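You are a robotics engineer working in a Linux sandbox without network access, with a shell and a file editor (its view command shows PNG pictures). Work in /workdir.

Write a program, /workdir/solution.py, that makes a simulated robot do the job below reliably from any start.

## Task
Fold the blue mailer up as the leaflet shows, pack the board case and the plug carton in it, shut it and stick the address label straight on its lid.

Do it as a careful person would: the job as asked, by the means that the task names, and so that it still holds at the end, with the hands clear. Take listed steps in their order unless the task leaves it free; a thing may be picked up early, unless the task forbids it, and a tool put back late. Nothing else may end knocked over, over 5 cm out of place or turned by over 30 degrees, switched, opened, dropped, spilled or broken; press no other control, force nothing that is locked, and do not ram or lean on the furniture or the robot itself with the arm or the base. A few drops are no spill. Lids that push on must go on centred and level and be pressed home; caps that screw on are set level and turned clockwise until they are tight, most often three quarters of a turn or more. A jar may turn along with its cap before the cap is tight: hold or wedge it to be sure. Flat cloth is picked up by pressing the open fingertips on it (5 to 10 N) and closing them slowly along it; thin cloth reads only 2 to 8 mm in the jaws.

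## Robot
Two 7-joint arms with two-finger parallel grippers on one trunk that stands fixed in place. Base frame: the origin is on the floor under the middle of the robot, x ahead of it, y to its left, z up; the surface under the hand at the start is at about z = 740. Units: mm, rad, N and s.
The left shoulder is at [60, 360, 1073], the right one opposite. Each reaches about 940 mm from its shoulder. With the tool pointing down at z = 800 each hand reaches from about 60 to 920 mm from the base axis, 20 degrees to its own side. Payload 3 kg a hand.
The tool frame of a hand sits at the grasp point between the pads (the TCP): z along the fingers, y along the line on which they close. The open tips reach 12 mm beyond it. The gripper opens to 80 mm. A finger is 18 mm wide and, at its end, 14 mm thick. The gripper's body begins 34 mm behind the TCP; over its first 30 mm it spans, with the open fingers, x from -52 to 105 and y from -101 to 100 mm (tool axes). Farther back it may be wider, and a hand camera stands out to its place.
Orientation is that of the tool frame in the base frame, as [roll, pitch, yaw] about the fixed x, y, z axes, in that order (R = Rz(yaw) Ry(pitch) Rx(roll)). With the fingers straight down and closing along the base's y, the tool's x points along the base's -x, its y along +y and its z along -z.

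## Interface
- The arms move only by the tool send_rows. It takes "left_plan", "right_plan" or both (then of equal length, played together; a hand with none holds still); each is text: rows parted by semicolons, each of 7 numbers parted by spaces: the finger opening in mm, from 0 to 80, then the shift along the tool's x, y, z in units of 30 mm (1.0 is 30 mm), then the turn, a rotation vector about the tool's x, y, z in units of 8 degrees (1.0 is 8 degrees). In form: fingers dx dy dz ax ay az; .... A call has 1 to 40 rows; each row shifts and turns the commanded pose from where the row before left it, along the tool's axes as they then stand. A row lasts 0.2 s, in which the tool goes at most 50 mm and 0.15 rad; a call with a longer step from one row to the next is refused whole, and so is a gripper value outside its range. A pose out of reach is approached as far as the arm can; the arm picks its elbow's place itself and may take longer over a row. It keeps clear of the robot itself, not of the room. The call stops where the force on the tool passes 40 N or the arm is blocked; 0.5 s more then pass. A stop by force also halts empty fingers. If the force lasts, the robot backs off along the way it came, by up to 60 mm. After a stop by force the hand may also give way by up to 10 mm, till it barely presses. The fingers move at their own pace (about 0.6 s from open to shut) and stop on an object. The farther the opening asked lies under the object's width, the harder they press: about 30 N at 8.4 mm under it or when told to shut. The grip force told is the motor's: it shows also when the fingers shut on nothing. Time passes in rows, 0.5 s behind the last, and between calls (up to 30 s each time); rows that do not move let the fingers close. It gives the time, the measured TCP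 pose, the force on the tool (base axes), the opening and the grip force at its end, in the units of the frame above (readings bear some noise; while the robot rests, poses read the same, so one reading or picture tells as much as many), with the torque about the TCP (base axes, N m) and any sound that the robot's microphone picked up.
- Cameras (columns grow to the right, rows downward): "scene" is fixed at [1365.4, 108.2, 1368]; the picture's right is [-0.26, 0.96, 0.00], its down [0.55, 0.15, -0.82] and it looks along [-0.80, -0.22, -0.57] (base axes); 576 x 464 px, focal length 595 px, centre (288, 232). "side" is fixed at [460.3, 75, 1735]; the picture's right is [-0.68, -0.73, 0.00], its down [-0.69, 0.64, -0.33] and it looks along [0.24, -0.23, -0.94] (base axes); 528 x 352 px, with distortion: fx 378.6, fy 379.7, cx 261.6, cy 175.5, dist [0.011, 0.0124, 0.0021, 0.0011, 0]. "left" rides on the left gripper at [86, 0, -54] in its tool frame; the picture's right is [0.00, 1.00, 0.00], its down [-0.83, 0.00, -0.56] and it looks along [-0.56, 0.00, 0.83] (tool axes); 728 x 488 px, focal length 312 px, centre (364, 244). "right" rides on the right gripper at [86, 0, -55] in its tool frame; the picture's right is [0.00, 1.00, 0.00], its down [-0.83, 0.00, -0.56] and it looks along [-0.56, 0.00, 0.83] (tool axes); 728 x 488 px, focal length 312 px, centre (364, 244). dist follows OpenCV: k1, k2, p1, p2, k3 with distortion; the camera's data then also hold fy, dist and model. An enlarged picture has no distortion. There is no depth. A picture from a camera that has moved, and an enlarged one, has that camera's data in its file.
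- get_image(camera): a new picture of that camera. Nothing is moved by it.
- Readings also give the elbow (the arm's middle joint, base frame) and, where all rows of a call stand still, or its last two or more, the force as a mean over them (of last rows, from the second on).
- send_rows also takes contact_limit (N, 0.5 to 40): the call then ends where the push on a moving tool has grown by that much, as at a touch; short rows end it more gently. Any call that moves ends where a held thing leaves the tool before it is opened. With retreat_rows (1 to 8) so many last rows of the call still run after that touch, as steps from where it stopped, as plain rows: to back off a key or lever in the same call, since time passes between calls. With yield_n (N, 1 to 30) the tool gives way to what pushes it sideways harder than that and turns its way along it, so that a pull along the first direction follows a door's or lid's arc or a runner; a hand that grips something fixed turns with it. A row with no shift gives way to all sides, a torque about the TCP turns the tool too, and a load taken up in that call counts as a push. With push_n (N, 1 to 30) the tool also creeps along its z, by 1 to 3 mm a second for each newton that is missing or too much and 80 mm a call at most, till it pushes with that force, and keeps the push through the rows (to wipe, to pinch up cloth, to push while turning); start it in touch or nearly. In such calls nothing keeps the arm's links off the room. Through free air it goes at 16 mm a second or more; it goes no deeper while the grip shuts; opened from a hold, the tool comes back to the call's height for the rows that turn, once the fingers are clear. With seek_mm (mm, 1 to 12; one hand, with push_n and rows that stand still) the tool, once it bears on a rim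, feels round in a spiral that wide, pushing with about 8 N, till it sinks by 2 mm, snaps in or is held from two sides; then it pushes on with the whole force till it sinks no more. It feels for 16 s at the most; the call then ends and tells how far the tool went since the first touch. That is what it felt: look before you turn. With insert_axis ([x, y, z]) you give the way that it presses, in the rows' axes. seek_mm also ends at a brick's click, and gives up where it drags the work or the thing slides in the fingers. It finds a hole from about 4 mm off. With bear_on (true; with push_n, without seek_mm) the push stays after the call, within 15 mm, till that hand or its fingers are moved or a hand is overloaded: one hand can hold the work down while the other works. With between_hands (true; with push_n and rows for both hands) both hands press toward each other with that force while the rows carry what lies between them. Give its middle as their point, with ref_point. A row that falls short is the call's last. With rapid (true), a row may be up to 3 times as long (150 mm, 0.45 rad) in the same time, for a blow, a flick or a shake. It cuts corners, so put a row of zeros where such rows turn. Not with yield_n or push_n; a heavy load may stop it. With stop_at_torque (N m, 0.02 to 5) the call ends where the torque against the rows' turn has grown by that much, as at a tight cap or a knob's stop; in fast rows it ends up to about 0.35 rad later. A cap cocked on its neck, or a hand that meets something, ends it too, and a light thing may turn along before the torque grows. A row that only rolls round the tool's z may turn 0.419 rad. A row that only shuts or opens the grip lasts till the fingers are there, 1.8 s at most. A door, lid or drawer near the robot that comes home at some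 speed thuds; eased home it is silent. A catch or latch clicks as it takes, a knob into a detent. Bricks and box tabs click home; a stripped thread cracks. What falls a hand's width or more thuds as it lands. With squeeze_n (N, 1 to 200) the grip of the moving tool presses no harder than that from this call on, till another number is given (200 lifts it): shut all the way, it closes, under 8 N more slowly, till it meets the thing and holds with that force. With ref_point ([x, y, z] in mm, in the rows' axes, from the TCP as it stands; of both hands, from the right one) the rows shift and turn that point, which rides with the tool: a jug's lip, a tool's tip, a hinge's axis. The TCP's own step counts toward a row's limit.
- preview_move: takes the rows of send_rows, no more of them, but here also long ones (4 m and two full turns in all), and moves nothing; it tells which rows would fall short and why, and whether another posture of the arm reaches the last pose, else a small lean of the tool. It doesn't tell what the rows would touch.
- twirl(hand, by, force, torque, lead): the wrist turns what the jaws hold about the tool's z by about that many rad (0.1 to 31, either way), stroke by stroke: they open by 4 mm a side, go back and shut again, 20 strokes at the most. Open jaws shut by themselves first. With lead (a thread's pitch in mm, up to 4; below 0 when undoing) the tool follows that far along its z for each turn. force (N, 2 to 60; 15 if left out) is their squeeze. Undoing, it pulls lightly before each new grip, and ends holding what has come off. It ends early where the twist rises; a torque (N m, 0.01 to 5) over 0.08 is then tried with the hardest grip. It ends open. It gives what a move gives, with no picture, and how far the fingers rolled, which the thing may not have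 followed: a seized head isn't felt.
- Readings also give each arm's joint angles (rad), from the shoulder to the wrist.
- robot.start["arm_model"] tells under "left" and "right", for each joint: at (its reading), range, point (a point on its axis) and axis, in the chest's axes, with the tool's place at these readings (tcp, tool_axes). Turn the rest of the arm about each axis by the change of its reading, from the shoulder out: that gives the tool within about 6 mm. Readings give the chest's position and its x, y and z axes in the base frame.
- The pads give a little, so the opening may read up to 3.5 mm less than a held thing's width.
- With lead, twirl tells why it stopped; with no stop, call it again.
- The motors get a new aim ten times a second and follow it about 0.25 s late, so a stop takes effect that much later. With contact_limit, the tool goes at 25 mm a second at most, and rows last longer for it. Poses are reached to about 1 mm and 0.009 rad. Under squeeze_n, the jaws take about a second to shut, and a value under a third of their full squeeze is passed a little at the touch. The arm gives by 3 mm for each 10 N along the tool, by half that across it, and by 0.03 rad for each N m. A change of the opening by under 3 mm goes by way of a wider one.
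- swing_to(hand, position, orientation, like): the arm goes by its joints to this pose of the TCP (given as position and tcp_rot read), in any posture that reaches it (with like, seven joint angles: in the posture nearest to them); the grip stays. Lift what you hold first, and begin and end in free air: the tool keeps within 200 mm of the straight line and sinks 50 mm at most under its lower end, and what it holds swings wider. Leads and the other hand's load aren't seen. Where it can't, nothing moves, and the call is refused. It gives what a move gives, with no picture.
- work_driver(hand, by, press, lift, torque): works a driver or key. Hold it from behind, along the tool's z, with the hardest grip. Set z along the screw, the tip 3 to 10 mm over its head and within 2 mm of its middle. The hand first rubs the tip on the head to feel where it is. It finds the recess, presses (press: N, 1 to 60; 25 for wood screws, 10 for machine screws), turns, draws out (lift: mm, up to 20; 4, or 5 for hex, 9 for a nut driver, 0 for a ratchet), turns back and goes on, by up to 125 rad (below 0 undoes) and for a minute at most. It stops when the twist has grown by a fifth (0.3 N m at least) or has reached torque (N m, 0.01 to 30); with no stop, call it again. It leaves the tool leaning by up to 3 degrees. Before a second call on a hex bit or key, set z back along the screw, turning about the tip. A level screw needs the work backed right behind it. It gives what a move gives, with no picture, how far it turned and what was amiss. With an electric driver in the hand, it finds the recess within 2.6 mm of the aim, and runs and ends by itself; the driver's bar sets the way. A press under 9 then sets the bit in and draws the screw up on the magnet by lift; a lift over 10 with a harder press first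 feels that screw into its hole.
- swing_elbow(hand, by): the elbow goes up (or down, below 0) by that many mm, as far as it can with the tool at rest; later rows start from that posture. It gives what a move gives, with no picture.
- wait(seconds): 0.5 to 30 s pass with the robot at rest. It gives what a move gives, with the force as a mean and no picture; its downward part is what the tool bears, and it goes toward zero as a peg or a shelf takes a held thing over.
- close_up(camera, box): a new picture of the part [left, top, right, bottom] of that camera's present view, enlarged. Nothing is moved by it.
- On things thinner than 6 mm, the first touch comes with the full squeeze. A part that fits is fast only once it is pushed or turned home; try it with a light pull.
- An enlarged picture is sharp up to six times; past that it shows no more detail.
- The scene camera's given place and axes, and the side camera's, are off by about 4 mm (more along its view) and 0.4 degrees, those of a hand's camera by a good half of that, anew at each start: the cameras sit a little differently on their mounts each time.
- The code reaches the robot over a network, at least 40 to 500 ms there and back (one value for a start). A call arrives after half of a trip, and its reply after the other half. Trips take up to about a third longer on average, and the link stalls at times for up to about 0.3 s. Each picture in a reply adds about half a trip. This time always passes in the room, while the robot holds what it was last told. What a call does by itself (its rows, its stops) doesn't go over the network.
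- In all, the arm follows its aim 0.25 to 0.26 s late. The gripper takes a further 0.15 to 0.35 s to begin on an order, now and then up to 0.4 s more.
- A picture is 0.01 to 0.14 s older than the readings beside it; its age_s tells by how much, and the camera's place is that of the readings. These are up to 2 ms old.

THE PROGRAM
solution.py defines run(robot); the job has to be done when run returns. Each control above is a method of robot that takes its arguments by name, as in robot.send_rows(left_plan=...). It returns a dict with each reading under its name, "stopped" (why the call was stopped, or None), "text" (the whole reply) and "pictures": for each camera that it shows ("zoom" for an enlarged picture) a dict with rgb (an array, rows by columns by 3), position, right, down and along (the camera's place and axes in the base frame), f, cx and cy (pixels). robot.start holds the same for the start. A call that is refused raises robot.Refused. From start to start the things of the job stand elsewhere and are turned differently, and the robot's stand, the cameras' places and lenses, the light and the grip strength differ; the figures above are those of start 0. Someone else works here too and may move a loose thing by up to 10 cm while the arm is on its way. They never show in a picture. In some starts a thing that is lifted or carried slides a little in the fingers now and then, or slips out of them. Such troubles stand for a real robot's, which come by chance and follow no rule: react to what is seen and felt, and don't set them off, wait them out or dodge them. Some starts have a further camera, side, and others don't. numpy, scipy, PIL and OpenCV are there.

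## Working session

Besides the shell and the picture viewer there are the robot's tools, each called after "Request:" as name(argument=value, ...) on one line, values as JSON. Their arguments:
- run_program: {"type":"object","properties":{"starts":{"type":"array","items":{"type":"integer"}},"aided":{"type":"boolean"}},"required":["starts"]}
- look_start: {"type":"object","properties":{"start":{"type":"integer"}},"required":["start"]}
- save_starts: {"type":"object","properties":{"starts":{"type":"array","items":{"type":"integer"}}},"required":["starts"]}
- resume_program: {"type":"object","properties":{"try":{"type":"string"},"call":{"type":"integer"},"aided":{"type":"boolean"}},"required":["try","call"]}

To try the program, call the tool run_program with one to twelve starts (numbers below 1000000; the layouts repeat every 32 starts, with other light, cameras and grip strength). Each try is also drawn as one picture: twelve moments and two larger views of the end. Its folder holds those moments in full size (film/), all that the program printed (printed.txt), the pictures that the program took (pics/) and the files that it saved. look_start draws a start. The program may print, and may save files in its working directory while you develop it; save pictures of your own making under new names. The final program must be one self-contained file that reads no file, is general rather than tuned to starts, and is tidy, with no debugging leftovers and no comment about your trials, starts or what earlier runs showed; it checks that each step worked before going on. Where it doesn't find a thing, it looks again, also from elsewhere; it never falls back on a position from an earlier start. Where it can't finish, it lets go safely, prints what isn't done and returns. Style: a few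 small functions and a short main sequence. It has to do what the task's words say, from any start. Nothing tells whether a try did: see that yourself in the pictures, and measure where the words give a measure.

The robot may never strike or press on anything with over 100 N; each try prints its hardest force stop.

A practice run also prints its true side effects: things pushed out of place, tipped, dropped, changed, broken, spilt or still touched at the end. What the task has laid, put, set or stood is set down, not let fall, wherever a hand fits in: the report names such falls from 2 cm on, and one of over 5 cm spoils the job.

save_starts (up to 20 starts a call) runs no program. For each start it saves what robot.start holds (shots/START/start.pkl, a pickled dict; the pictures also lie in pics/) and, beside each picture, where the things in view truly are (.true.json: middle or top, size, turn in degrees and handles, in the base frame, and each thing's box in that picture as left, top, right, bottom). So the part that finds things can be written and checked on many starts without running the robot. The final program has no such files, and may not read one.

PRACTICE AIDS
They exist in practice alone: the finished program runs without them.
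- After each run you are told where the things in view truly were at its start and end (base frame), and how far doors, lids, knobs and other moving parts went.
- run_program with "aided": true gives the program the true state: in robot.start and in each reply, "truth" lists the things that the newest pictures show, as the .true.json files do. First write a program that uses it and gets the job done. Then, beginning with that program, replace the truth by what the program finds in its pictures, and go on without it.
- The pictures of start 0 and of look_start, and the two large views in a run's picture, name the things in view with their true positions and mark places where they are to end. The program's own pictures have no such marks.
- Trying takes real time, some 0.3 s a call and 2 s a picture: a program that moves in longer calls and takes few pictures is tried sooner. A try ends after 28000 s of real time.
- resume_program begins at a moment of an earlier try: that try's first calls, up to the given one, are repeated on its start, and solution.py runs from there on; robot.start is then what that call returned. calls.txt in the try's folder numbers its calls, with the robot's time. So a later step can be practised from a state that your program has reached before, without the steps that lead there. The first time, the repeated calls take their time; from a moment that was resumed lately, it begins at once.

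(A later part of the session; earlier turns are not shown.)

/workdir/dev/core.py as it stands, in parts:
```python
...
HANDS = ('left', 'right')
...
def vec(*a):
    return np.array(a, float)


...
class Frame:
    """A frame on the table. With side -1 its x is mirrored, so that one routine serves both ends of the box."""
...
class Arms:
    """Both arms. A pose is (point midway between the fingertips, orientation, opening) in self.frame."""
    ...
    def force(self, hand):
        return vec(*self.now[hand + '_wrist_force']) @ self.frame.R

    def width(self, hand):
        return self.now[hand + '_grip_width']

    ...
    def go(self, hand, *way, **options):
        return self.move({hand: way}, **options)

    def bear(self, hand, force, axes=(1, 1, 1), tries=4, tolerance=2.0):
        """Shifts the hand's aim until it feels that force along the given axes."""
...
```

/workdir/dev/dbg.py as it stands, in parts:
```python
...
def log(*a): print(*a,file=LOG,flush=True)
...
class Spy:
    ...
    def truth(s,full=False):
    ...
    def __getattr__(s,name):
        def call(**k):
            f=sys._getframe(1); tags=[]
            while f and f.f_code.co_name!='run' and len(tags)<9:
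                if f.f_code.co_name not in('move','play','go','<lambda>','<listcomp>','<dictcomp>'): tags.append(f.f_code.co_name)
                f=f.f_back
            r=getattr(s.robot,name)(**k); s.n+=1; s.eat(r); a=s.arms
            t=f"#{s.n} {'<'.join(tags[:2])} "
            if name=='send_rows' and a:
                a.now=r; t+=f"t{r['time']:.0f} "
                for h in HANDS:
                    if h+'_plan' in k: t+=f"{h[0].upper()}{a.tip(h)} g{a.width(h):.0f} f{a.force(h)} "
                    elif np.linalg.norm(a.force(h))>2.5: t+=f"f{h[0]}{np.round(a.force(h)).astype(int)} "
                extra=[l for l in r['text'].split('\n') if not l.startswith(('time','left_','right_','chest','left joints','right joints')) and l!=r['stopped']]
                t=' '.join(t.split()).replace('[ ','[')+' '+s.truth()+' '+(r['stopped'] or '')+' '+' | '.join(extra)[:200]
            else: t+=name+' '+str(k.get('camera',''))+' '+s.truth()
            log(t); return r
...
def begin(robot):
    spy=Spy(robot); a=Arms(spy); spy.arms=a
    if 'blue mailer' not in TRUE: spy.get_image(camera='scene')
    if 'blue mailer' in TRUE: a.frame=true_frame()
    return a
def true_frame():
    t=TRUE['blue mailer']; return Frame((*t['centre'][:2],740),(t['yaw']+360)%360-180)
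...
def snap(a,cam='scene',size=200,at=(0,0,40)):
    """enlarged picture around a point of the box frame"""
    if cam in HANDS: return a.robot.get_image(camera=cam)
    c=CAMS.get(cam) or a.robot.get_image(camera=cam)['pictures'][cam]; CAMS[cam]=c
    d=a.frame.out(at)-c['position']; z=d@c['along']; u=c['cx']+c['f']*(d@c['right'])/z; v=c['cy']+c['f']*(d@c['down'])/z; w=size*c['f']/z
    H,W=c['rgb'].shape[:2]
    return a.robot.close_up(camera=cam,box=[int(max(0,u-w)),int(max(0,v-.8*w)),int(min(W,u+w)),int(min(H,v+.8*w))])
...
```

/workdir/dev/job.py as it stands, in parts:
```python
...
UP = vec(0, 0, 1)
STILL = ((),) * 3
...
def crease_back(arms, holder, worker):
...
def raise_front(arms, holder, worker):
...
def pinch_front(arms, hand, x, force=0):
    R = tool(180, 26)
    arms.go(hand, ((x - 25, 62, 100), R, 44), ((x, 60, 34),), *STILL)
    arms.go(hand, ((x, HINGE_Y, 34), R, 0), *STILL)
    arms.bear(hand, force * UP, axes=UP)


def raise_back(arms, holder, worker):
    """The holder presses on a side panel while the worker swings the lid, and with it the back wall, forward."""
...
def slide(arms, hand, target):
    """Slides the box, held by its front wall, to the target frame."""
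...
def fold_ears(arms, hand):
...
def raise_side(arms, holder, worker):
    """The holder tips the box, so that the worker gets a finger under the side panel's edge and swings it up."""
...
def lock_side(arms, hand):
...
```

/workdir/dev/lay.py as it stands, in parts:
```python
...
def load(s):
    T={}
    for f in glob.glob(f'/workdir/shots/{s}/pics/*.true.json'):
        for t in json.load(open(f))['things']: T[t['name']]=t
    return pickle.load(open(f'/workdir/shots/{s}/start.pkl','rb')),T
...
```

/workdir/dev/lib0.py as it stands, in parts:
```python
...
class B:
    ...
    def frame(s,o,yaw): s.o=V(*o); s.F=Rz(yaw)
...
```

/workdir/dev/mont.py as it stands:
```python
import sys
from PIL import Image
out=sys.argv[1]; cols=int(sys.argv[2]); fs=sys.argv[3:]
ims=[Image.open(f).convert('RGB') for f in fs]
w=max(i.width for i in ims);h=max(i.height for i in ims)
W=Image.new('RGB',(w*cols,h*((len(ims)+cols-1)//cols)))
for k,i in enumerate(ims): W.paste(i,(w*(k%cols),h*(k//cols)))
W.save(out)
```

Request:
resume_program(try="023_start0", call=60, aided=true)

```text
start 0: the program ran to its end; ended at 214 s after 15 calls; force stops 0; side effects: ship box front is still touched; picture: runs/034_start0/film.png
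truly, at the start (base frame, mm): blue mailer middle [619.0, -42.0, 741.0], turned -171.0 degrees; board case middle [910.0, -261.0, 748.0], turned 99.0 degrees; blue mailer inside top [619.0, -46.0, 743.0], turned -171.0 degrees; plug carton middle [837.0, -142.0, 748.0], turned -177.0 degrees; address label middle [420.0, -212.0, 815.0], turned -172.0 degrees; label feeder middle [425.0, -253.0, 777.0], turned -172.0 degrees; blue mailer right lid wing middle [542.0, -227.0, 741.0], turned to 0.0 degrees (shut 90.0, open 0.0); blue mailer right back ear middle [518.0, -143.0, 741.0], turned to 0.0 degrees (shut 90.0, open 0.0); blue mailer lid middle [644.0, -211.0, 741.0], turned to -0.0 degrees (shut 90.0, open 0.0); blue mailer tuck flap middle [656.0, -291.0, 741.0], turned to -0.0 degrees (shut 90.0, open 0.0); leaflet middle [695.0, -433.0, 873.0], turned 180.0 degrees; blue mailer right wall top middle [465.0, -66.0, 741.0], turned to 0.0 degrees (shut 90.0, open 0.0); blue mailer right inner wall middle [433.0, -71.0, 741.0], turned to 0.0 degrees (shut 90.0, open 0.0); blue mailer back wall middle [632.0, -128.0, 741.0], turned to -0.0 degrees (shut 90.0, open 0.0); blue mailer right outer wall middle [497.0, -61.0, 741.0], turned to -0.0 degrees (shut 90.0, open 0.0); blue mailer front wall middle [606.0, 42.0, 741.0], turned to 0.0 degrees (shut 90.0, open 0.0)
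truly, at the end (base frame, mm): blue mailer middle [564.0, 5.0, 742.0], turned 105.0 degrees; board case middle [910.0, -261.0, 748.0], turned 99.0 degrees; blue mailer inside top [560.0, 4.0, 744.0], turned 105.0 degrees; plug carton middle [837.0, -142.0, 748.0], turned -177.0 degrees; address label middle [420.0, -212.0, 815.0], turned -172.0 degrees; blue mailer right front ear middle [594.0, 132.0, 770.0], turned to -10.9 degrees (shut 90.0, open 0.0); blue mailer front wall middle [619.0, 20.0, 772.0], turned to 89.6 degrees (shut 90.0, open 0.0); blue mailer right outer wall middle [532.0, 124.0, 742.0], turned to 0.5 degrees (shut 90.0, open 0.0); blue mailer right wall top middle [524.0, 156.0, 742.0], turned to 0.0 degrees (shut 90.0, open 0.0); blue mailer right back ear middle [467.0, 98.0, 767.0], turned to -10.6 degrees (shut 90.0, open 0.0); blue mailer back wall middle [500.0, -12.0, 770.0], turned to 71.9 degrees (shut 90.0, open 0.0); blue mailer right inner wall middle [515.0, 187.0, 742.0], turned to 0.2 degrees (shut 90.0, open 0.0); blue mailer right lid wing middle [448.0, 82.0, 850.0], turned to 0.1 degrees (shut 90.0, open 0.0); blue mailer lid middle [475.0, -18.0, 850.0], turned to 0.2 degrees (shut 90.0, open 0.0); blue mailer left front ear middle [653.0, -89.0, 771.0], turned to -10.9 degrees (shut 90.0, open 0.0); blue mailer left outer wall middle [596.0, -114.0, 743.0], turned to 0.1 degrees (shut 90.0, open 0.0)
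truly, parts that move: blue mailer right lid wing turns from 90 (shut) to 0 (open) degrees: 0 at the start, 0 to 0.1 on the way, 0.1 at the end; blue mailer right back ear turns from 90 (shut) to 0 (open) degrees: 0 at the start, -10.7 to 0 on the way, -10.6 at the end; blue mailer lid turns from 90 (shut) to 0 (open) degrees: -0 at the start, -0 to 1.2 on the way, 0.2 at the end; blue mailer tuck flap turns from 90 (shut) to 0 (open) degrees: -0 at the start, -0 to 0.8 on the way, 0.8 at the end; blue mailer right wall top turns from 90 (shut) to 0 (open) degrees: 0 at the start, 0 to 0.1 on the way, 0 at the end; blue mailer right inner wall turns from 90 (shut) to 0 (open) degrees: 0 at the start, 0 to 0.2 on the way, 0.2 at the end; blue mailer back wall turns from 90 (shut) to 0 (open) degrees: -0 at the start, -0 to 80.6 on the way, 71.9 at the end; blue mailer right outer wall turns from 90 (shut) to 0 (open) degrees: -0 at the start, -0.1 to 0.5 on the way, 0.5 at the end
```

```bash
cd /workdir && ./lg 130
```

```text
#1  get_image side B=81 F=76 L[420,-212,815]/8/0 M[620,-41,742]/8/0 C[910,-261,748]/-81/0 ebr=-11 efr=-11 C[837,-142,748]/3/0
#2  wait  
80.6
#3 pinch_front t152 L[-58.9 58.8 32.6] g44 f[0.3 0.6 0. ] efl=-11  
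#4 pinch_front t154 L[-59.9 53.9 34.2] g3 f[0.8 0.4 -0.7] B=77 F=89 M[619,-44,742]/8/0  
#5  wait  
77.1
#6 slide t168 L[-61.7 54. 33.8] g3 f[0.1 0.5 -0.4] M[562,2,742]/8/0  
75.6
#7 slide t171 L[-61.3 54.1 35.2] g3 f[0.1 -0.3 0.4] B=74 M[618,-43,742]/8/1  
74.5
#8 slide t175 L[-60.9 55.1 33.4] g3 f[-0. 0.6 0. ] M[563,3,742]/8/0  
74.3
#9 slide t178 L[-59.4 55.9 33.3] g3 f[-0.5 -0.5 0.5] M[567,4,742]/-5/0  
72.6
#10 slide t181 L[-59.3 54.5 33.6] g3 f[-0.7 -0.5 1.7] B=72 M[566,3,741]/-22/0  
72.1
#11 slide t185 L[-60. 53.3 33.4] g3 f[-1.4 -1.3 4.3] M[564,3,741]/-39/0  
71.5
#12 slide t188 L[-59.6 53.3 33.7] g3 f[-0.8 -0.4 -0.3] M[565,4,742]/-56/0  
71.5
#13 slide t191 L[-58.6 54.8 33.9] g3 f[-0.7 0.3 0.5] M[566,5,742]/-73/0  
71.7
#14 slide t193 L[-71.2 35.6 34.5] g3 f[0.2 -0. 0.2] M[564,5,742]/-75/0  left hand out of reach, approached as far as the arm can: 
71.9
#15  wait  
71.9
```

```bash
cd /workdir && grep "#14" runs/034_start0/log.txt | cut -c60-400; python3 -c "
import pickle,numpy as np
s=pickle.load(open('shots/0/start.pkl','rb'))
m=s['arm_model']['left']
print(m.keys() if isinstance(m,dict) else type(m))
for j in (m['joints'] if isinstance(m,dict) else m): print(j)
print({k:v for k,v in m.items() if k!='joints'})
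"
```

```text
,742]/-75/0  left hand out of reach, approached as far as the arm can: row 3 (row 3: joint 5, 6 at its end (1 is at the shoulder); short by 4.0 mm and 0.035 rad)
dict_keys(['at', 'range', 'point', 'axis', 'slides', 'tcp', 'tool_axes'])Traceback (most recent call last):
  File "<string>", line 6, in <module>
    for j in (m['joints'] if isinstance(m,dict) else m): print(j)
              ~^^^^^^^^^^
KeyError: 'joints'
```

```bash
cd /workdir && python3 -c "
import pickle,numpy as np
np.set_printoptions(precision=3,suppress=True,linewidth=200)
s=pickle.load(open('shots/0/start.pkl','rb'))
for h in('left','right'):
  m=s['arm_model'][h]
  for k in m: print(h,k,np.array(m[k]).tolist())
"; cat dev/clear.py | head -50
```

```text
left at [0.31032, 0.03578, 0.08343, 2.00259, -0.00332, 1.1034, 0.39514]
left range [[-2.86234, 2.86234], [-1.72788, 1.72788], [-2.86234, 2.86234], [0.10472, 3.03687], [-2.86234, 2.86234], [-0.57596, 3.12414], [-3.64774, 2.07694]]
left point [[60.0, 360.0, 0.0], [60.0, 360.0, 0.0], [70.8, 356.5, 315.8], [146.9, 324.9, 312.9], [497.7, 178.9, 213.5], [497.7, 178.9, 213.5], [578.9, 145.0, 106.5]]
left axis [[0.0, 0.0, -1.0], [0.3054, 0.9522, 0.0], [-0.0341, 0.0109, -0.9994], [0.3836, 0.9235, -0.003], [-0.8239, 0.3437, 0.4506], [0.385, 0.9229, 0.0], [0.0001, 0.0, 1.0]]
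left slides [False, False, False, False, False, False, False]
left tcp [578.9, 145.0, 6.5]
left tool_axes [[-1.0, 0.0, 0.0001], [0.0, 1.0, 0.0], [-0.0001, 0.0, -1.0]]
right at [0.09547, -0.28222, 0.12723, 2.51764, 0.04503, 0.90443, 0.18989]
right range [[-2.86234, 2.86234], [-1.72788, 1.72788], [-2.86234, 2.86234], [0.10472, 3.03687], [-2.86234, 2.86234], [-0.57596, 3.12414], [-3.64774, 2.07694]]
right point [[60.0, -360.0, 0.0], [60.0, -360.0, 0.0], [-27.6, -368.4, 303.5], [49.6, -350.5, 326.3], [395.4, -280.2, 153.7], [395.4, -280.2, 153.7], [481.8, -263.6, 46.7]]
right axis [[0.0, 0.0, 1.0], [-0.0954, 0.9954, 0.0], [-0.2772, -0.0266, 0.9604], [-0.2159, 0.9758, -0.0353], [0.772, 0.1484, -0.6181], [-0.1888, 0.982, 0.0], [0.0, 0.0, -1.0]]
right slides [False, False, False, False, False, False, False]
right tcp [481.8, -263.6, -53.3]
right tool_axes [[-1.0, 0.0, 0.0], [0.0, 1.0, 0.0], [0.0, 0.0, -1.0]]
import sys; sys.path.insert(0,'/workdir/dev')
from lay import *
from core import *
BOXES=[(-9,9,-14,14,-46,0),(-18,18,-101,101,-112,-46),(-52,-30,-13,13,-94,-54),(72,106,-13,13,-96,-57),(-44,44,-44,44,-187,-120)]
def hand_points(g=0):
    P=[]
    B=BOXES[1:]+[(-9,9,g/2,g/2+14,-46,0),(-9,9,-g/2-14,-g/2,-46,0)]
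    for b in B:
        G=np.stack(np.meshgrid(*[np.linspace(b[i],b[i+1],max(2,int((b[i+1]-b[i])/6)+1)) for i in(0,2,4)]),-1).reshape(-1,3)
        P.append(G)
    return np.vstack(P)
def boxdist(P,c,size,yaw):
    q=np.abs((P-c)@rot('z',yaw))-np.array(size)/2
    return (np.linalg.norm(np.maximum(q,0),axis=1)+np.minimum(q.max(1),0)).min()
def obstacles(T,P):
    o={}
    lab=T['address label']
    fd=T.get('label feeder') or dict(centre=vec(*lab['centre'][:2],777)+rot('z',lab['yaw'])@vec(0,41,0),size=[120,118,75],yaw=lab['yaw'])
    for k,t in(('fd',fd),('lab',lab),('B',T['board case']),('P',T['plug carton'])): o[k]=boxdist(P,vec(*t['centre']),t['size'],t['yaw'])
    if 'leaflet' in T:
        L=T['leaflet']; q=(P-vec(*L['centre'][:2],740))@rot('z',L['yaw']+180); w,h=L['size'][1],L['size'][2]
        n=vec(0,h,w)/np.hypot(w,h); d=(q-vec(0,w/2,0))@n; d=np.where(np.abs(q[:,0])<215,d,np.maximum(d,np.abs(q[:,0])-210)); o['lf']=d.min()
    return o
def reach(h,p,R):
    d=p-222*R[:,2]-SHOULDER[h]; ax=d@R[:,2]; rho=np.sqrt(d@d-ax*ax); return np.hypot(rho-88,ax)
if __name__=='__main__':
  H=hand_points()
  for s in range(32):
    d,T=load(s); m=T['blue mailer']; F=Frame((*m['centre'][:2],740),m['yaw']+180); t=f'{s:2d} '
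    for name,p,R in(('far',(108,-226,0),tool(20)),('near',(-108,-226,0),tool(-20)),('out',(150,-185,0),tool(-90)),('tuck',(0,-294,0),tool(0))):
        o=obstacles(T,F.out(vec(*p)+H@R.T)); k=min(o,key=o.get)
        t+=f"{name} {k}{o[k]:4.0f} r{reach('right',F.out(p),F.R@R):.0f} | "
    print(t,'floor R',int(reach('right',F.out((0,-22,3)),F.R@tool(-90,22))),'L',int(reach('left',F.out((45,134,0)),F.R@tool(180))))
```

```bash
cd /workdir
python3 - <<'E'
s=open('dev/dbg.py').read()
s=s.replace("""                extra=[l""","""                for h in HANDS:
                    q=np.array(r[h+'_joint angles']); m=np.minimum(q-RANGE[:,0],RANGE[:,1]-q)
                    if h+'_plan' in k and (m.min()<.25 or q[5]<.15 or abs(q[4])>1.5): t+=f"q{np.round(q,1)} "
                extra=[l""")
s=s.replace("TRUE={}","TRUE={}\nRANGE=np.array([[-2.86,2.86],[-1.73,1.73],[-2.86,2.86],[0.105,3.04],[-2.86,2.86],[-0.576,3.124],[-3.648,2.077]])")
open('dev/dbg.py','w').write(s)
E
cat > dev/e2.py <<'E'
def run(robot):
    a=begin(robot); a.frame=Frame((618.7,-42.3,740),8.6)
    a.robot.get_image(camera='side')
    crease_back(a,'right','left')
    raise_front(a,'right','left')
    a.robot.get_image(camera='side'); a.frame=true_frame()
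    raise_back(a,'left','right')
    a.robot.get_image(camera='side'); a.frame=true_frame()
    pinch_front(a,'left',-60)
    if a.width('left')<1.5: return
    slide(a,'left',Frame((565,5,740),a.frame.yaw-20))
    slide(a,'left',Frame((570,5,740),-90))
    slide(a,'left',Frame((645,8,740),-90))
    a.bear('left',8*UP)
    a.robot.get_image(camera='side'); a.frame=true_frame()
    log(a.robot.truth(True))
    fold_ears(a,'right')
    log(a.robot.truth(True))
    a.robot.get_image(camera='side'); a.frame=true_frame()
    raise_side(a,'left','right')
    lock_side(a,'right')
    log(a.robot.truth(True))
    snap(a,size=200,at=(80,0,50))
E
./mk e2
```

```text
(no output)
```

Request:
run_program(starts=[0], aided=true)

```text
start 0: the program ran to its end; ended at 257 s after 89 calls; force stops 0; side effects: ship box front is still touched; picture: runs/035_start0/film.png
truly, at the start (base frame, mm): blue mailer middle [619.0, -42.0, 741.0], turned -171.0 degrees; board case middle [910.0, -261.0, 748.0], turned 99.0 degrees; blue mailer inside top [619.0, -46.0, 743.0], turned -171.0 degrees; plug carton middle [837.0, -142.0, 748.0], turned -177.0 degrees; address label middle [420.0, -212.0, 815.0], turned -172.0 degrees; label feeder middle [425.0, -253.0, 777.0], turned -172.0 degrees; blue mailer right lid wing middle [542.0, -227.0, 741.0], turned to 0.0 degrees (shut 90.0, open 0.0); blue mailer right back ear middle [518.0, -143.0, 741.0], turned to 0.0 degrees (shut 90.0, open 0.0); blue mailer lid middle [644.0, -211.0, 741.0], turned to -0.0 degrees (shut 90.0, open 0.0); blue mailer tuck flap middle [656.0, -291.0, 741.0], turned to -0.0 degrees (shut 90.0, open 0.0); leaflet middle [695.0, -433.0, 873.0], turned 180.0 degrees; blue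 mailer right wall top middle [465.0, -66.0, 741.0], turned to 0.0 degrees (shut 90.0, open 0.0); blue mailer right inner wall middle [433.0, -71.0, 741.0], turned to 0.0 degrees (shut 90.0, open 0.0); blue mailer back wall middle [632.0, -128.0, 741.0], turned to -0.0 degrees (shut 90.0, open 0.0); blue mailer right outer wall middle [497.0, -61.0, 741.0], turned to -0.0 degrees (shut 90.0, open 0.0); blue mailer front wall middle [606.0, 42.0, 741.0], turned to 0.0 degrees (shut 90.0, open 0.0)
truly, at the end (base frame, mm): blue mailer middle [644.0, 8.0, 742.0], turned 90.0 degrees; board case middle [910.0, -261.0, 748.0], turned 99.0 degrees; blue mailer inside top [640.0, 8.0, 743.0], turned 90.0 degrees; plug carton middle [837.0, -142.0, 748.0], turned -177.0 degrees; address label middle [420.0, -212.0, 815.0], turned -172.0 degrees; blue mailer right front ear middle [704.0, 122.0, 770.0], turned to -8.0 degrees (shut 90.0, open 0.0); blue mailer front wall middle [701.0, 8.0, 771.0], turned to 89.8 degrees (shut 90.0, open 0.0); blue mailer right outer wall middle [644.0, 131.0, 742.0], turned to 0.8 degrees (shut 90.0, open 0.0); blue mailer right wall top middle [643.0, 163.0, 742.0], turned to 0.1 degrees (shut 90.0, open 0.0); blue mailer right back ear middle [578.0, 122.0, 769.0], turned to -10.6 degrees (shut 90.0, open 0.0); blue mailer back wall middle [583.0, 7.0, 771.0], turned to 81.3 degrees (shut 90.0, open 0.0); blue mailer right inner wall middle [643.0, 196.0, 743.0], turned to 0.3 degrees (shut 90.0, open 0.0); blue mailer right lid wing middle [570.0, 111.0, 855.0], turned to 0.0 degrees (shut 90.0, open 0.0); blue mailer left front ear middle [676.0, -82.0, 770.0], turned to 89.4 degrees (shut 90.0, open 0.0); blue mailer lid middle [571.0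, 7.0, 854.0], turned to 0.1 degrees (shut 90.0, open 0.0); blue mailer left lid wing middle [571.0, -96.0, 856.0], turned to 0.0 degrees (shut 90.0, open 0.0)
truly, parts that move: blue mailer right lid wing turns from 90 (shut) to 0 (open) degrees: 0 at the start, 0 to 0.2 on the way, 0 at the end; blue mailer right back ear turns from 90 (shut) to 0 (open) degrees: 0 at the start, -23.8 to 0.1 on the way, -10.6 at the end; blue mailer lid turns from 90 (shut) to 0 (open) degrees: -0 at the start, -0 to 7.7 on the way, 0.1 at the end; blue mailer tuck flap turns from 90 (shut) to 0 (open) degrees: -0 at the start, -0 to 1 on the way, 0.6 at the end; blue mailer right wall top turns from 90 (shut) to 0 (open) degrees: 0 at the start, -0.3 to 0.2 on the way, 0.1 at the end; blue mailer right inner wall turns from 90 (shut) to 0 (open) degrees: 0 at the start, 0 to 0.6 on the way, 0.3 at the end; blue mailer back wall turns from 90 (shut) to 0 (open) degrees: -0 at the start, -0 to 146.2 on the way, 81.3 at the end; blue mailer right outer wall turns from 90 (shut) to 0 (open) degrees: -0 at the start, -0.9 to 3.9 on the way, 0.8 at the end
```

```bash
cd /workdir && ./lg 190 | awk '/stop|q\[/ || /pinch_front/{p=p||/pinch_front/; print; next} p'
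```

```text
#34 raise_back t103 L[-195. 17.4 16. ] g0 f[1. 0.4 0.7] R[-20.1 -267.8 73.2] g0 f[-0.6 1. 0.3] q[0.5 0.6 0.4 2.3 0.5 -0. 0.6]   
#35 press<raise_back t105 L[-195.7 16.6 6.4] g0 f[-2.4 -0.7 10.3] q[0.5 0.6 0.4 2.3 0.5 -0. 0.6] M[622,-45,742]/7/0  
#36 bear<press t106 L[-195.6 16.6 6.1] g0 f[-0.9 0.8 15.2] q[0.5 0.6 0.4 2.3 0.5 -0. 0.6]   
#44 pinch_front t152 L[-60.4 59.7 35.5] g44 f[-0.3 0. 0.7] q[1.1 0.7 -0.5 2.2 -0.6 0.1 1.4]   
#45 pinch_front t154 L[-60.8 55.7 35.5] g3 f[0. 0.2 -0.8] q[1.1 0.7 -0.5 2.1 -0.6 0.1 1.4] B=85 F=90 M[622,-44,742]/7/0  
#46 slide t157 L[-61. 56.5 35.4] g3 f[2.3 0.2 3.8] q[1.1 0.6 -0.7 2.4 -0.8 -0.3 1.3] B=80 M[564,5,741]/-13/0  
#47 slide t165 L[-60.5 57.9 35.5] g3 f[-1.7 -1.5 5.9] B=75 M[571,5,741]/-90/0  
#48 slide t168 L[-59. 55.9 35.4] g3 f[-0.3 -4.9 8.9] F=88 M[644,6,742]/-90/0  
#49 bear t170 L[-59.1 55.6 35.5] g3 f[0.4 -0.7 6.3]   
#50  get_image side F=90
B=74 F=90 T=1 ebl=-24 ebr=-11 efl=-8 efr=-8
#51 fold_ears t173 fl[0 -1 6] R[162.4 -40.9 48.5] g78 f[0.2 -0.8 -0.1] ebl=-11  
#52 fold_ears t175 fl[0 0 6] R[121. -47.1 32.9] g78 f[0.6 0.1 -0.2]   
#53 fold_ears t177 fl[0 0 5] R[116.1 -13.4 33.8] g68 f[-0.2 -1.3 -0.7] M[645,6,742]/-89/0 ebl=17  
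#54 fold_ears t179 fl[0 0 5] R[102.5 -2.8 35.1] g60 f[0.6 -1.4 -0.3] B=93 ebl=44  
#55 fold_ears t181 fl[-1 0 6] R[83.9 2.4 32.3] g52 f[0.1 -0.7 0.9] M[646,6,741]/-89/0 ebl=79  
#56 fold_ears t183 fl[-1 0 6] R[59.8 -0.7 30.1] g48 f[1.3 0.1 0.2] B=88 M[645,7,741]/-90/0 ebl=110  
#57 fold_ears t185 fl[0 0 5] R[43.9 -9.2 30.2] g48 f[1.5 0.8 0.4] B=80 ebl=127  
#58 fold_ears t187 fl[-1 0 6] R[32.5 -23.7 30. ] g48 f[0. 0.2 -1.2] B=78 M[644,7,741]/-90/0 ebl=144  
#59 fold_ears wait  M[644,7,742]/-90/0
#60 fold_ears t198 fl[0 0 5] R[165.2 86.2 90.1] g80 f[-0.7 -0.6 1.3]   
#61 fold_ears t199 fl[-1 0 6] R[153.5 90. 29.2] g80 f[-0.3 0.8 0.8]   
#62 fold_ears t208 fl[-4 -1 6] R[120.3 25. 28.7] g80 f[-0. -2.2 0.6] M[644,9,741]/-90/0 ebl=84 efl=162  
#63 fold_ears wait  
#64 fold_ears t215 fl[-2 0 5] R[174.7 28.3 90.1] g80 f[1. -0.8 0. ] M[644,8,741]/-90/0 efl=94  
B=78 F=90 T=1 ebl=84 ebr=-11 efl=94 efr=-8
#65  get_image side 
#66 raise_side t216 L[-65.6 56.5 41.7] g3 f[-0.7 1. 1. ] Or=4 M[644,9,757]/-90/9  
#67 raise_side t219 R[234.8 3. 21.7] g0 f[0.1 -0.3 -0.1] q[-0.1 0.7 0.3 2. 0.4 0.5 -3.4] M[643,9,758]/-90/9  
#68 raise_side t221 fl[-2 1 0] R[219.2 1. 21.8] g0 f[2.5 0.2 0.2] q[-0.1 0.7 0.3 2. 0.5 0.5 -3.4] M[644,10,757]/-90/9  
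#69 snap<raise_side get_image scene 
#70 snap<raise_side close_up scene 
#71 raise_side t224 L[-60.9 56.6 35.4] g3 f[-5. 0.9 0.8] R[210.3 0.8 22.6] g0 f[4.1 -0. 1.2] Il=12 Ol=13 Or=1 Tl=12 M[644,9,742]/-90/0  
#72 raise_side t227 fl[-2 1 2] R[171.6 0.2 62.9] g0 f[2.4 0.1 0.7] Ol=30 Tl=30 M[643,8,741]/-90/0  
#73 raise_side t231 R[107.2 0.2 82.3] g0 f[0.5 -1.2 1.2] Il=10 Ol=65 Tl=56 M[643,7,741]/-90/0  
#74 raise_side t233 fl[-1 0 2] R[99.7 -3.1 75.4] g70 f[-0.5 0.5 0.7] Ol=87 ebl=89  
#75 raise_side t236 fl[-1 -1 2] R[85.4 -3.4 56.3] g70 f[0.7 1.2 2.6] Il=24 Ol=90 Tl=73 ebl=99  
#76 snap<lock_side close_up scene 
#77 lock_side t238 R[84.9 1.1 46. ] g70 f[-1.5 -1.5 1.8] B=80 Il=45 Tl=69 ebl=97  
#78 lock_side t240 R[74. 3.7 46. ] g48 f[0.7 -0.5 1.8] Ol=88 Tl=72 ebl=90  
#79 snap<lock_side close_up scene 
#80 lock_side t243 R[73.2 5.6 28.8] g50 f[2.1 -0.2 -0.6] Il=69 Tl=66  
#81 lock_side t245 R[78.3 6.8 29.5] g38 f[-0. -0.8 0.4] Il=74 Tl=70 M[643,7,742]/-90/0 stopped in row 4 (right hand): the held thing left the tool; the commanded pose is now the measured one
#82 lock_side t246 L[-59.1 55.9 35.4] g3 f[2.1 -1.7 2.7] M[644,7,742]/-90/0  
#83 lock_side t247 fl[1 -1 3] R[77.4 6.5 29.5] g38 f[0.5 0.7 0. ]   
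#84 lock_side t249 fl[2 -1 3] R[82.3 6.2 30. ] g28 f[-0.2 0.1 -0.9] Il=85 M[644,8,742]/-90/0  
#85 lock_side t251 fl[1 1 4] R[87.2 5.9 29.5] g18 f[-1.8 0.5 -0.4] Il=101 Tl=67 efl=90  
#86 lock_side t253 fl[2 1 3] R[91. 5.6 29.6] g9 f[-1.4 0.1 0.2] B=82 Il=112 Ol=90 M[644,7,742]/-90/0  
#87 snap<lock_side close_up scene 
#88 lock_side t256 fl[0 -1 3] R[198.5 29.1 199.4] g30 f[-0.4 0.3 0.1] M[644,8,742]/-90/0  
B=81 F=90 Il=112 Ol=90 Or=1 T=1 Tl=68 ebl=90 ebr=-11 efl=89 efr=-8
#89 snap close_up scene 
```

```bash
cd /workdir && grep -i -c "click\|sound\|heard" runs/035_start0/log.txt; grep "^#8[1568]" runs/035_start0/log.txt | cut -c1-400; ls runs/035_start0/pics | grep png; python3 dev/mont.py dev/a.png 3 $(ls runs/035_start0/pics/*zoom*.png)
```

```text
0
#81 lock_side t245 R[78.3 6.8 29.5] g38 f[-0. -0.8 0.4] Il=74 Tl=70 M[643,7,742]/-90/0 stopped in row 4 (right hand): the held thing left the tool; the commanded pose is now the measured one 
#85 lock_side t251 fl[1 1 4] R[87.2 5.9 29.5] g18 f[-1.8 0.5 -0.4] Il=101 Tl=67 efl=90  
#86 lock_side t253 fl[2 1 3] R[91. 5.6 29.6] g9 f[-1.4 0.1 0.2] B=82 Il=112 Ol=90 M[644,7,742]/-90/0  
#88 lock_side t256 fl[0 -1 3] R[198.5 29.1 199.4] g30 f[-0.4 0.3 0.1] M[644,8,742]/-90/0  
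000_left.png
000_right.png
000_scene.png
000_side.png
001_side.png
045_side.png
058_side.png
067_side.png
086_side.png
090_scene.png
091_zoom.png
098_zoom.png
101_zoom.png
110_zoom.png
112_zoom.png
```

View /workdir/dev/a.png

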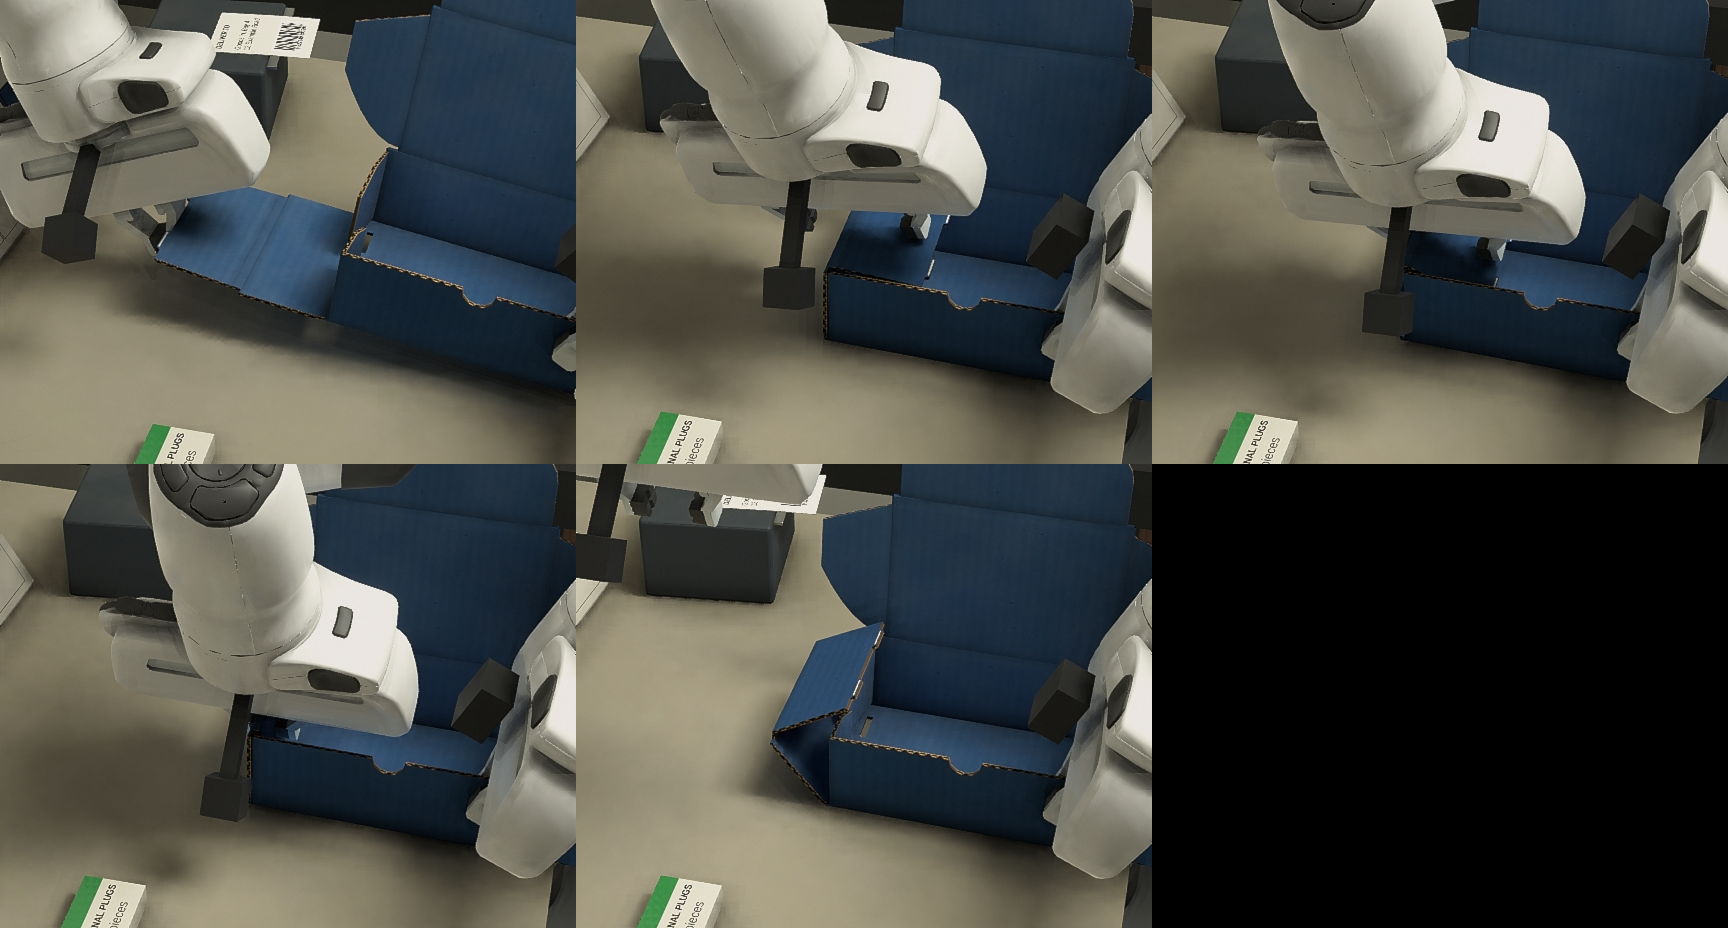

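```bash
cd /workdir
cat > dev/e3.py <<'E'
def run(robot):
    a=arms=begin(robot); hand='right'; a.frame=Frame((644,8,740),-90)
    a.aim['left']=(a.aim['left'][0]-vec(0,0,1.5),a.aim['left'][1],0)
    for g in (38, 28, 18, 11):
        arms.go(hand, ((96 - max(g, 11) / 2, 6, 30), None, g), *STILL)
    for z in range(28,15,-2):
        arms.go(hand,((90.5,6,z),),*STILL)
        if a.force(hand)[2]>18: break
    a.robot.get_image(camera='right')
    arms.go(hand,(None,None,0),*STILL)
    arms.go(hand, (None, None, 30), *STILL, ((90, 30, 100),), ((200, 30, 200),))
    snap(a,size=200,at=(80,0,50))
    log(a.robot.truth(True))
E
./mk e3
```

```text
(no output)
```

Request:
resume_program(try="035_start0", call=80, aided=true)

```text
start 0: the program crashed; ended at 270 s after 17 calls; force stops 3, the hardest at 52 N; side effects: ship box front is still touched; ship box left side is still touched; ship box left roll is still touched; ship box left inner is still touched; ship box flap is still touched; picture: runs/036_start0/film.png
truly, at the start (base frame, mm): blue mailer middle [619.0, -42.0, 741.0], turned -171.0 degrees; board case middle [910.0, -261.0, 748.0], turned 99.0 degrees; blue mailer inside top [619.0, -46.0, 743.0], turned -171.0 degrees; plug carton middle [837.0, -142.0, 748.0], turned -177.0 degrees; address label middle [420.0, -212.0, 815.0], turned -172.0 degrees; label feeder middle [425.0, -253.0, 777.0], turned -172.0 degrees; blue mailer right lid wing middle [542.0, -227.0, 741.0], turned to 0.0 degrees (shut 90.0, open 0.0); blue mailer right back ear middle [518.0, -143.0, 741.0], turned to 0.0 degrees (shut 90.0, open 0.0); blue mailer lid middle [644.0, -211.0, 741.0], turned to -0.0 degrees (shut 90.0, open 0.0); blue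 mailer tuck flap middle [656.0, -291.0, 741.0], turned to -0.0 degrees (shut 90.0, open 0.0); leaflet middle [695.0, -433.0, 873.0], turned 180.0 degrees; blue mailer right wall top middle [465.0, -66.0, 741.0], turned to 0.0 degrees (shut 90.0, open 0.0); blue mailer right inner wall middle [433.0, -71.0, 741.0], turned to 0.0 degrees (shut 90.0, open 0.0); blue mailer back wall middle [632.0, -128.0, 741.0], turned to -0.0 degrees (shut 90.0, open 0.0); blue mailer right outer wall middle [497.0, -61.0, 741.0], turned to -0.0 degrees (shut 90.0, open 0.0); blue mailer front wall middle [606.0, 42.0, 741.0], turned to 0.0 degrees (shut 90.0, open 0.0)
truly, at the end (base frame, mm): blue mailer middle [652.0, -28.0, 784.0], turned 97.0 degrees; board case middle [910.0, -261.0, 748.0], turned 99.0 degrees; blue mailer inside top [648.0, -28.0, 785.0], turned 97.0 degrees; plug carton middle [837.0, -142.0, 748.0], turned -177.0 degrees; address label middle [420.0, -212.0, 815.0], turned -172.0 degrees; blue mailer left inner wall middle [666.0, -102.0, 870.0], turned to 142.3 degrees (shut 90.0, open 0.0); blue mailer left wall top middle [669.0, -128.0, 874.0], turned to -28.8 degrees (shut 90.0, open 0.0); blue mailer left outer wall middle [666.0, -121.0, 842.0], turned to 61.2 degrees (shut 90.0, open 0.0); blue mailer left front ear middle [694.0, -99.0, 836.0], turned to 92.9 degrees (shut 90.0, open 0.0); blue mailer right front ear middle [699.0, 95.0, 771.0], turned to -9.5 degrees (shut 90.0, open 0.0); blue mailer left back ear middle [631.0, -108.0, 843.0], turned to 85.0 degrees (shut 90.0, open 0.0); blue mailer front wall middle [708.0, -12.0, 808.0], turned to 91.4 degrees (shut 90.0, open 0.0); blue mailer right outer wall middle [638.0, 89.0, 749.0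], turned to 8.9 degrees (shut 90.0, open 0.0); blue mailer left lid wing middle [602.0, -96.0, 929.0], turned to 0.0 degrees (shut 90.0, open 0.0); blue mailer right wall top middle [634.0, 121.0, 744.0], turned to 0.0 degrees (shut 90.0, open 0.0); blue mailer back wall middle [595.0, -25.0, 815.0], turned to 85.5 degrees (shut 90.0, open 0.0)
truly, parts that move: blue mailer right lid wing turns from 90 (shut) to 0 (open) degrees: 0 at the start, -0.1 to 0.1 on the way, -0.1 at the end; blue mailer right back ear turns from 90 (shut) to 0 (open) degrees: 0 at the start, -23.9 to 0.1 on the way, -10.8 at the end; blue mailer lid turns from 90 (shut) to 0 (open) degrees: -0 at the start, -0 to 7.9 on the way, 0.4 at the end; blue mailer tuck flap turns from 90 (shut) to 0 (open) degrees: -0 at the start, -0 to 1.1 on the way, 0.7 at the end; blue mailer right wall top turns from 90 (shut) to 0 (open) degrees: 0 at the start, -0.3 to 0.1 on the way, 0 at the end; blue mailer right inner wall turns from 90 (shut) to 0 (open) degrees: 0 at the start, 0 to 0.5 on the way, 0.2 at the end; blue mailer back wall turns from 90 (shut) to 0 (open) degrees: -0 at the start, -0 to 146.3 on the way, 85.5 at the end; blue mailer right outer wall turns from 90 (shut) to 0 (open) degrees: -0 at the start, -0.8 to 8.9 on the way, 8.9 at the end
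Traceback (most recent call last):
  File "solution.py", line 400, in run
    arms.go(hand, (None, None, 30), *STILL, ((90, 30, 100),), ((200, 30, 200),))
    ~~~~~~~^^^^^^^^^^^^^^^^^^^^^^^^^^^^^^^^^^^^^^^^^^^^^^^^^^^^^^^^^^^^^^^^^^^^^
  File "solution.py", line 158, in go
    return self.move({hand: way}, **options)
           ~~~~~~~~~^^^^^^^^^^^^^^^^^^^^^^^^
  File "solution.py", line 155, in move
    return self.play({h: self.absolute(h, way) for h, way in ways.items()}, step, turn, retries, options)
           ~~~~~~~~~^^^^^^^^^^^^^^^^^^^^^^^^^^^^^^^^^^^^^^^^^^^^^^^^^^^^^^^^^^^^^^^^^^^^^^^^^^^^^^^^^^^^^
  File "solution.py", line 149, in play
    return self.play(rest, min(step, 10), turn, retries - 1, options)
           ~~~~~~~~~^^^^^^^^^^^^^^^^^^^^^^^^^^^^^^^^^^^^^^^^^^^^^^^^^
  File "solution.py", line 149, in play
    return self.play(rest, min(step, 10), turn, retries - 1, options)
           ~~~~~~~~~^^^^^^^^^^^^^^^^^^^^^^^^^^^^^^^^^^^^^^^^^^^^^^^^^
  File "solution.py", line 146, in play
    raise Trouble('an arm is held up: ' + stopped)
<run_path>.Trouble: an arm is held up: stopped in row 4 (left hand): the force on the tool passed its limit at 47 N (the readings are from after the stop); the commanded pose is now the measured one
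```

```bash
cd /workdir && ./lg 230
```

```text
#1 t242 fl[-2 2 4] R[75.5 6.5 30.7] g51 f[1. 0.2 0.5] B=80 F=92 Il=110 Ol=85 Tl=16 L[420,-212,815]/8/0 M[645,6,743]/-90/2 C[910,-261,748]/-81/0 ebl=88 efl=93 efr=-8 C[837,-142,748]/3/0  
#2 t244 fl[2 -1 4] R[77.8 6. 30.8] g50 f[-5.1 0.1 1.8] Il=112 Tl=13 M[644,4,743]/-89/2  
#3 t246 fl[7 0 2] R[80.5 5.8 30.9] g50 f[-8.5 1.1 0. ] Il=114 Tl=11 M[643,1,743]/-89/2  
#4 t247 fl[10 0 3] R[82.4 5.3 30.7] g50 f[-12.9 1.8 0.8] M[642,-1,743]/-89/2  
#5 t249 fl[11 0 3] R[82.8 5.3 30.6] g50 f[-12.7 0.9 2.2]   
#6 t250 fl[12 -1 3] R[82.9 5.3 30.3] g50 f[-9.7 -2.1 7.6] B=82  
#7 t252 fl[10 -1 2] R[82.9 5.1 30.2] g50 f[-8.4 -5.1 11.8] Il=116 M[643,-1,743]/-89/1  
#8 t253 fl[11 1 2] R[83. 5.3 29.9] g50 f[-6. -6.6 15.6]   
#9 t255 fl[10 1 1] R[82.8 5.4 29.3] g50 f[-5.4 -10. 19.7] M[643,0,742]/-89/1  
#10  get_image right 
#11 t257 fl[10 1 1] R[82.9 5.9 29.3] g50 f[-5.7 -7.3 19.1] M[643,0,743]/-89/1  
#12 t261 fl[-2 5 2] R[105. 25.5 112.1] g53 f[5.5 -6.9 0.9] B=84 Il=142 Ol=67 Or=3 Tl=-30 M[654,-29,786]/-82/17 ebl=86 stopped in row 10 (left hand): the force on the tool passed its limit at 52 N (the readings are from after the s
#13 t263 L[-48.7 56.6 46.8] g4 f[19.4 -0.1 28.5] fr[-5 0 -5] Or=8 M[653,-24,783]/-83/18  
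#14 t264 fl[0 1 2] R[103.5 25.6 111.4] g53 f[-0.3 -1.5 -0.5] Il=140 Ol=63 Tl=-27 M[653,-24,784]/-83/18 ebl=88 stopped in row 3 (left hand): the force on the tool passed its limit at 44 N (the readings are from after the stop); the
#15 t266 L[-51.3 55.6 46.1] g4 f[15.2 -1.4 22.8] fr[-4 1 -7] M[652,-21,782]/-83/18 efr=-11  the left forearm leant on something, up to 4 N | 
#16 t268 fl[-4 4 -3] R[107.5 23.8 114. ] g53 f[3.3 -4.7 3.7] Ol=61 M[651,-27,786]/-82/19 efr=-8 stopped in row 4 (left hand): the force on the tool passed its limit at 47 N (the readings are from after the stop); the commanded pos
#17 t270 L[-48.3 56. 44.7] g4 f[8.6 -3. 18.6] fr[1 -1 -2] B=86 Il=142 Tl=-29 M[652,-28,784]/-83/19 ebl=85 efr=-10  
```

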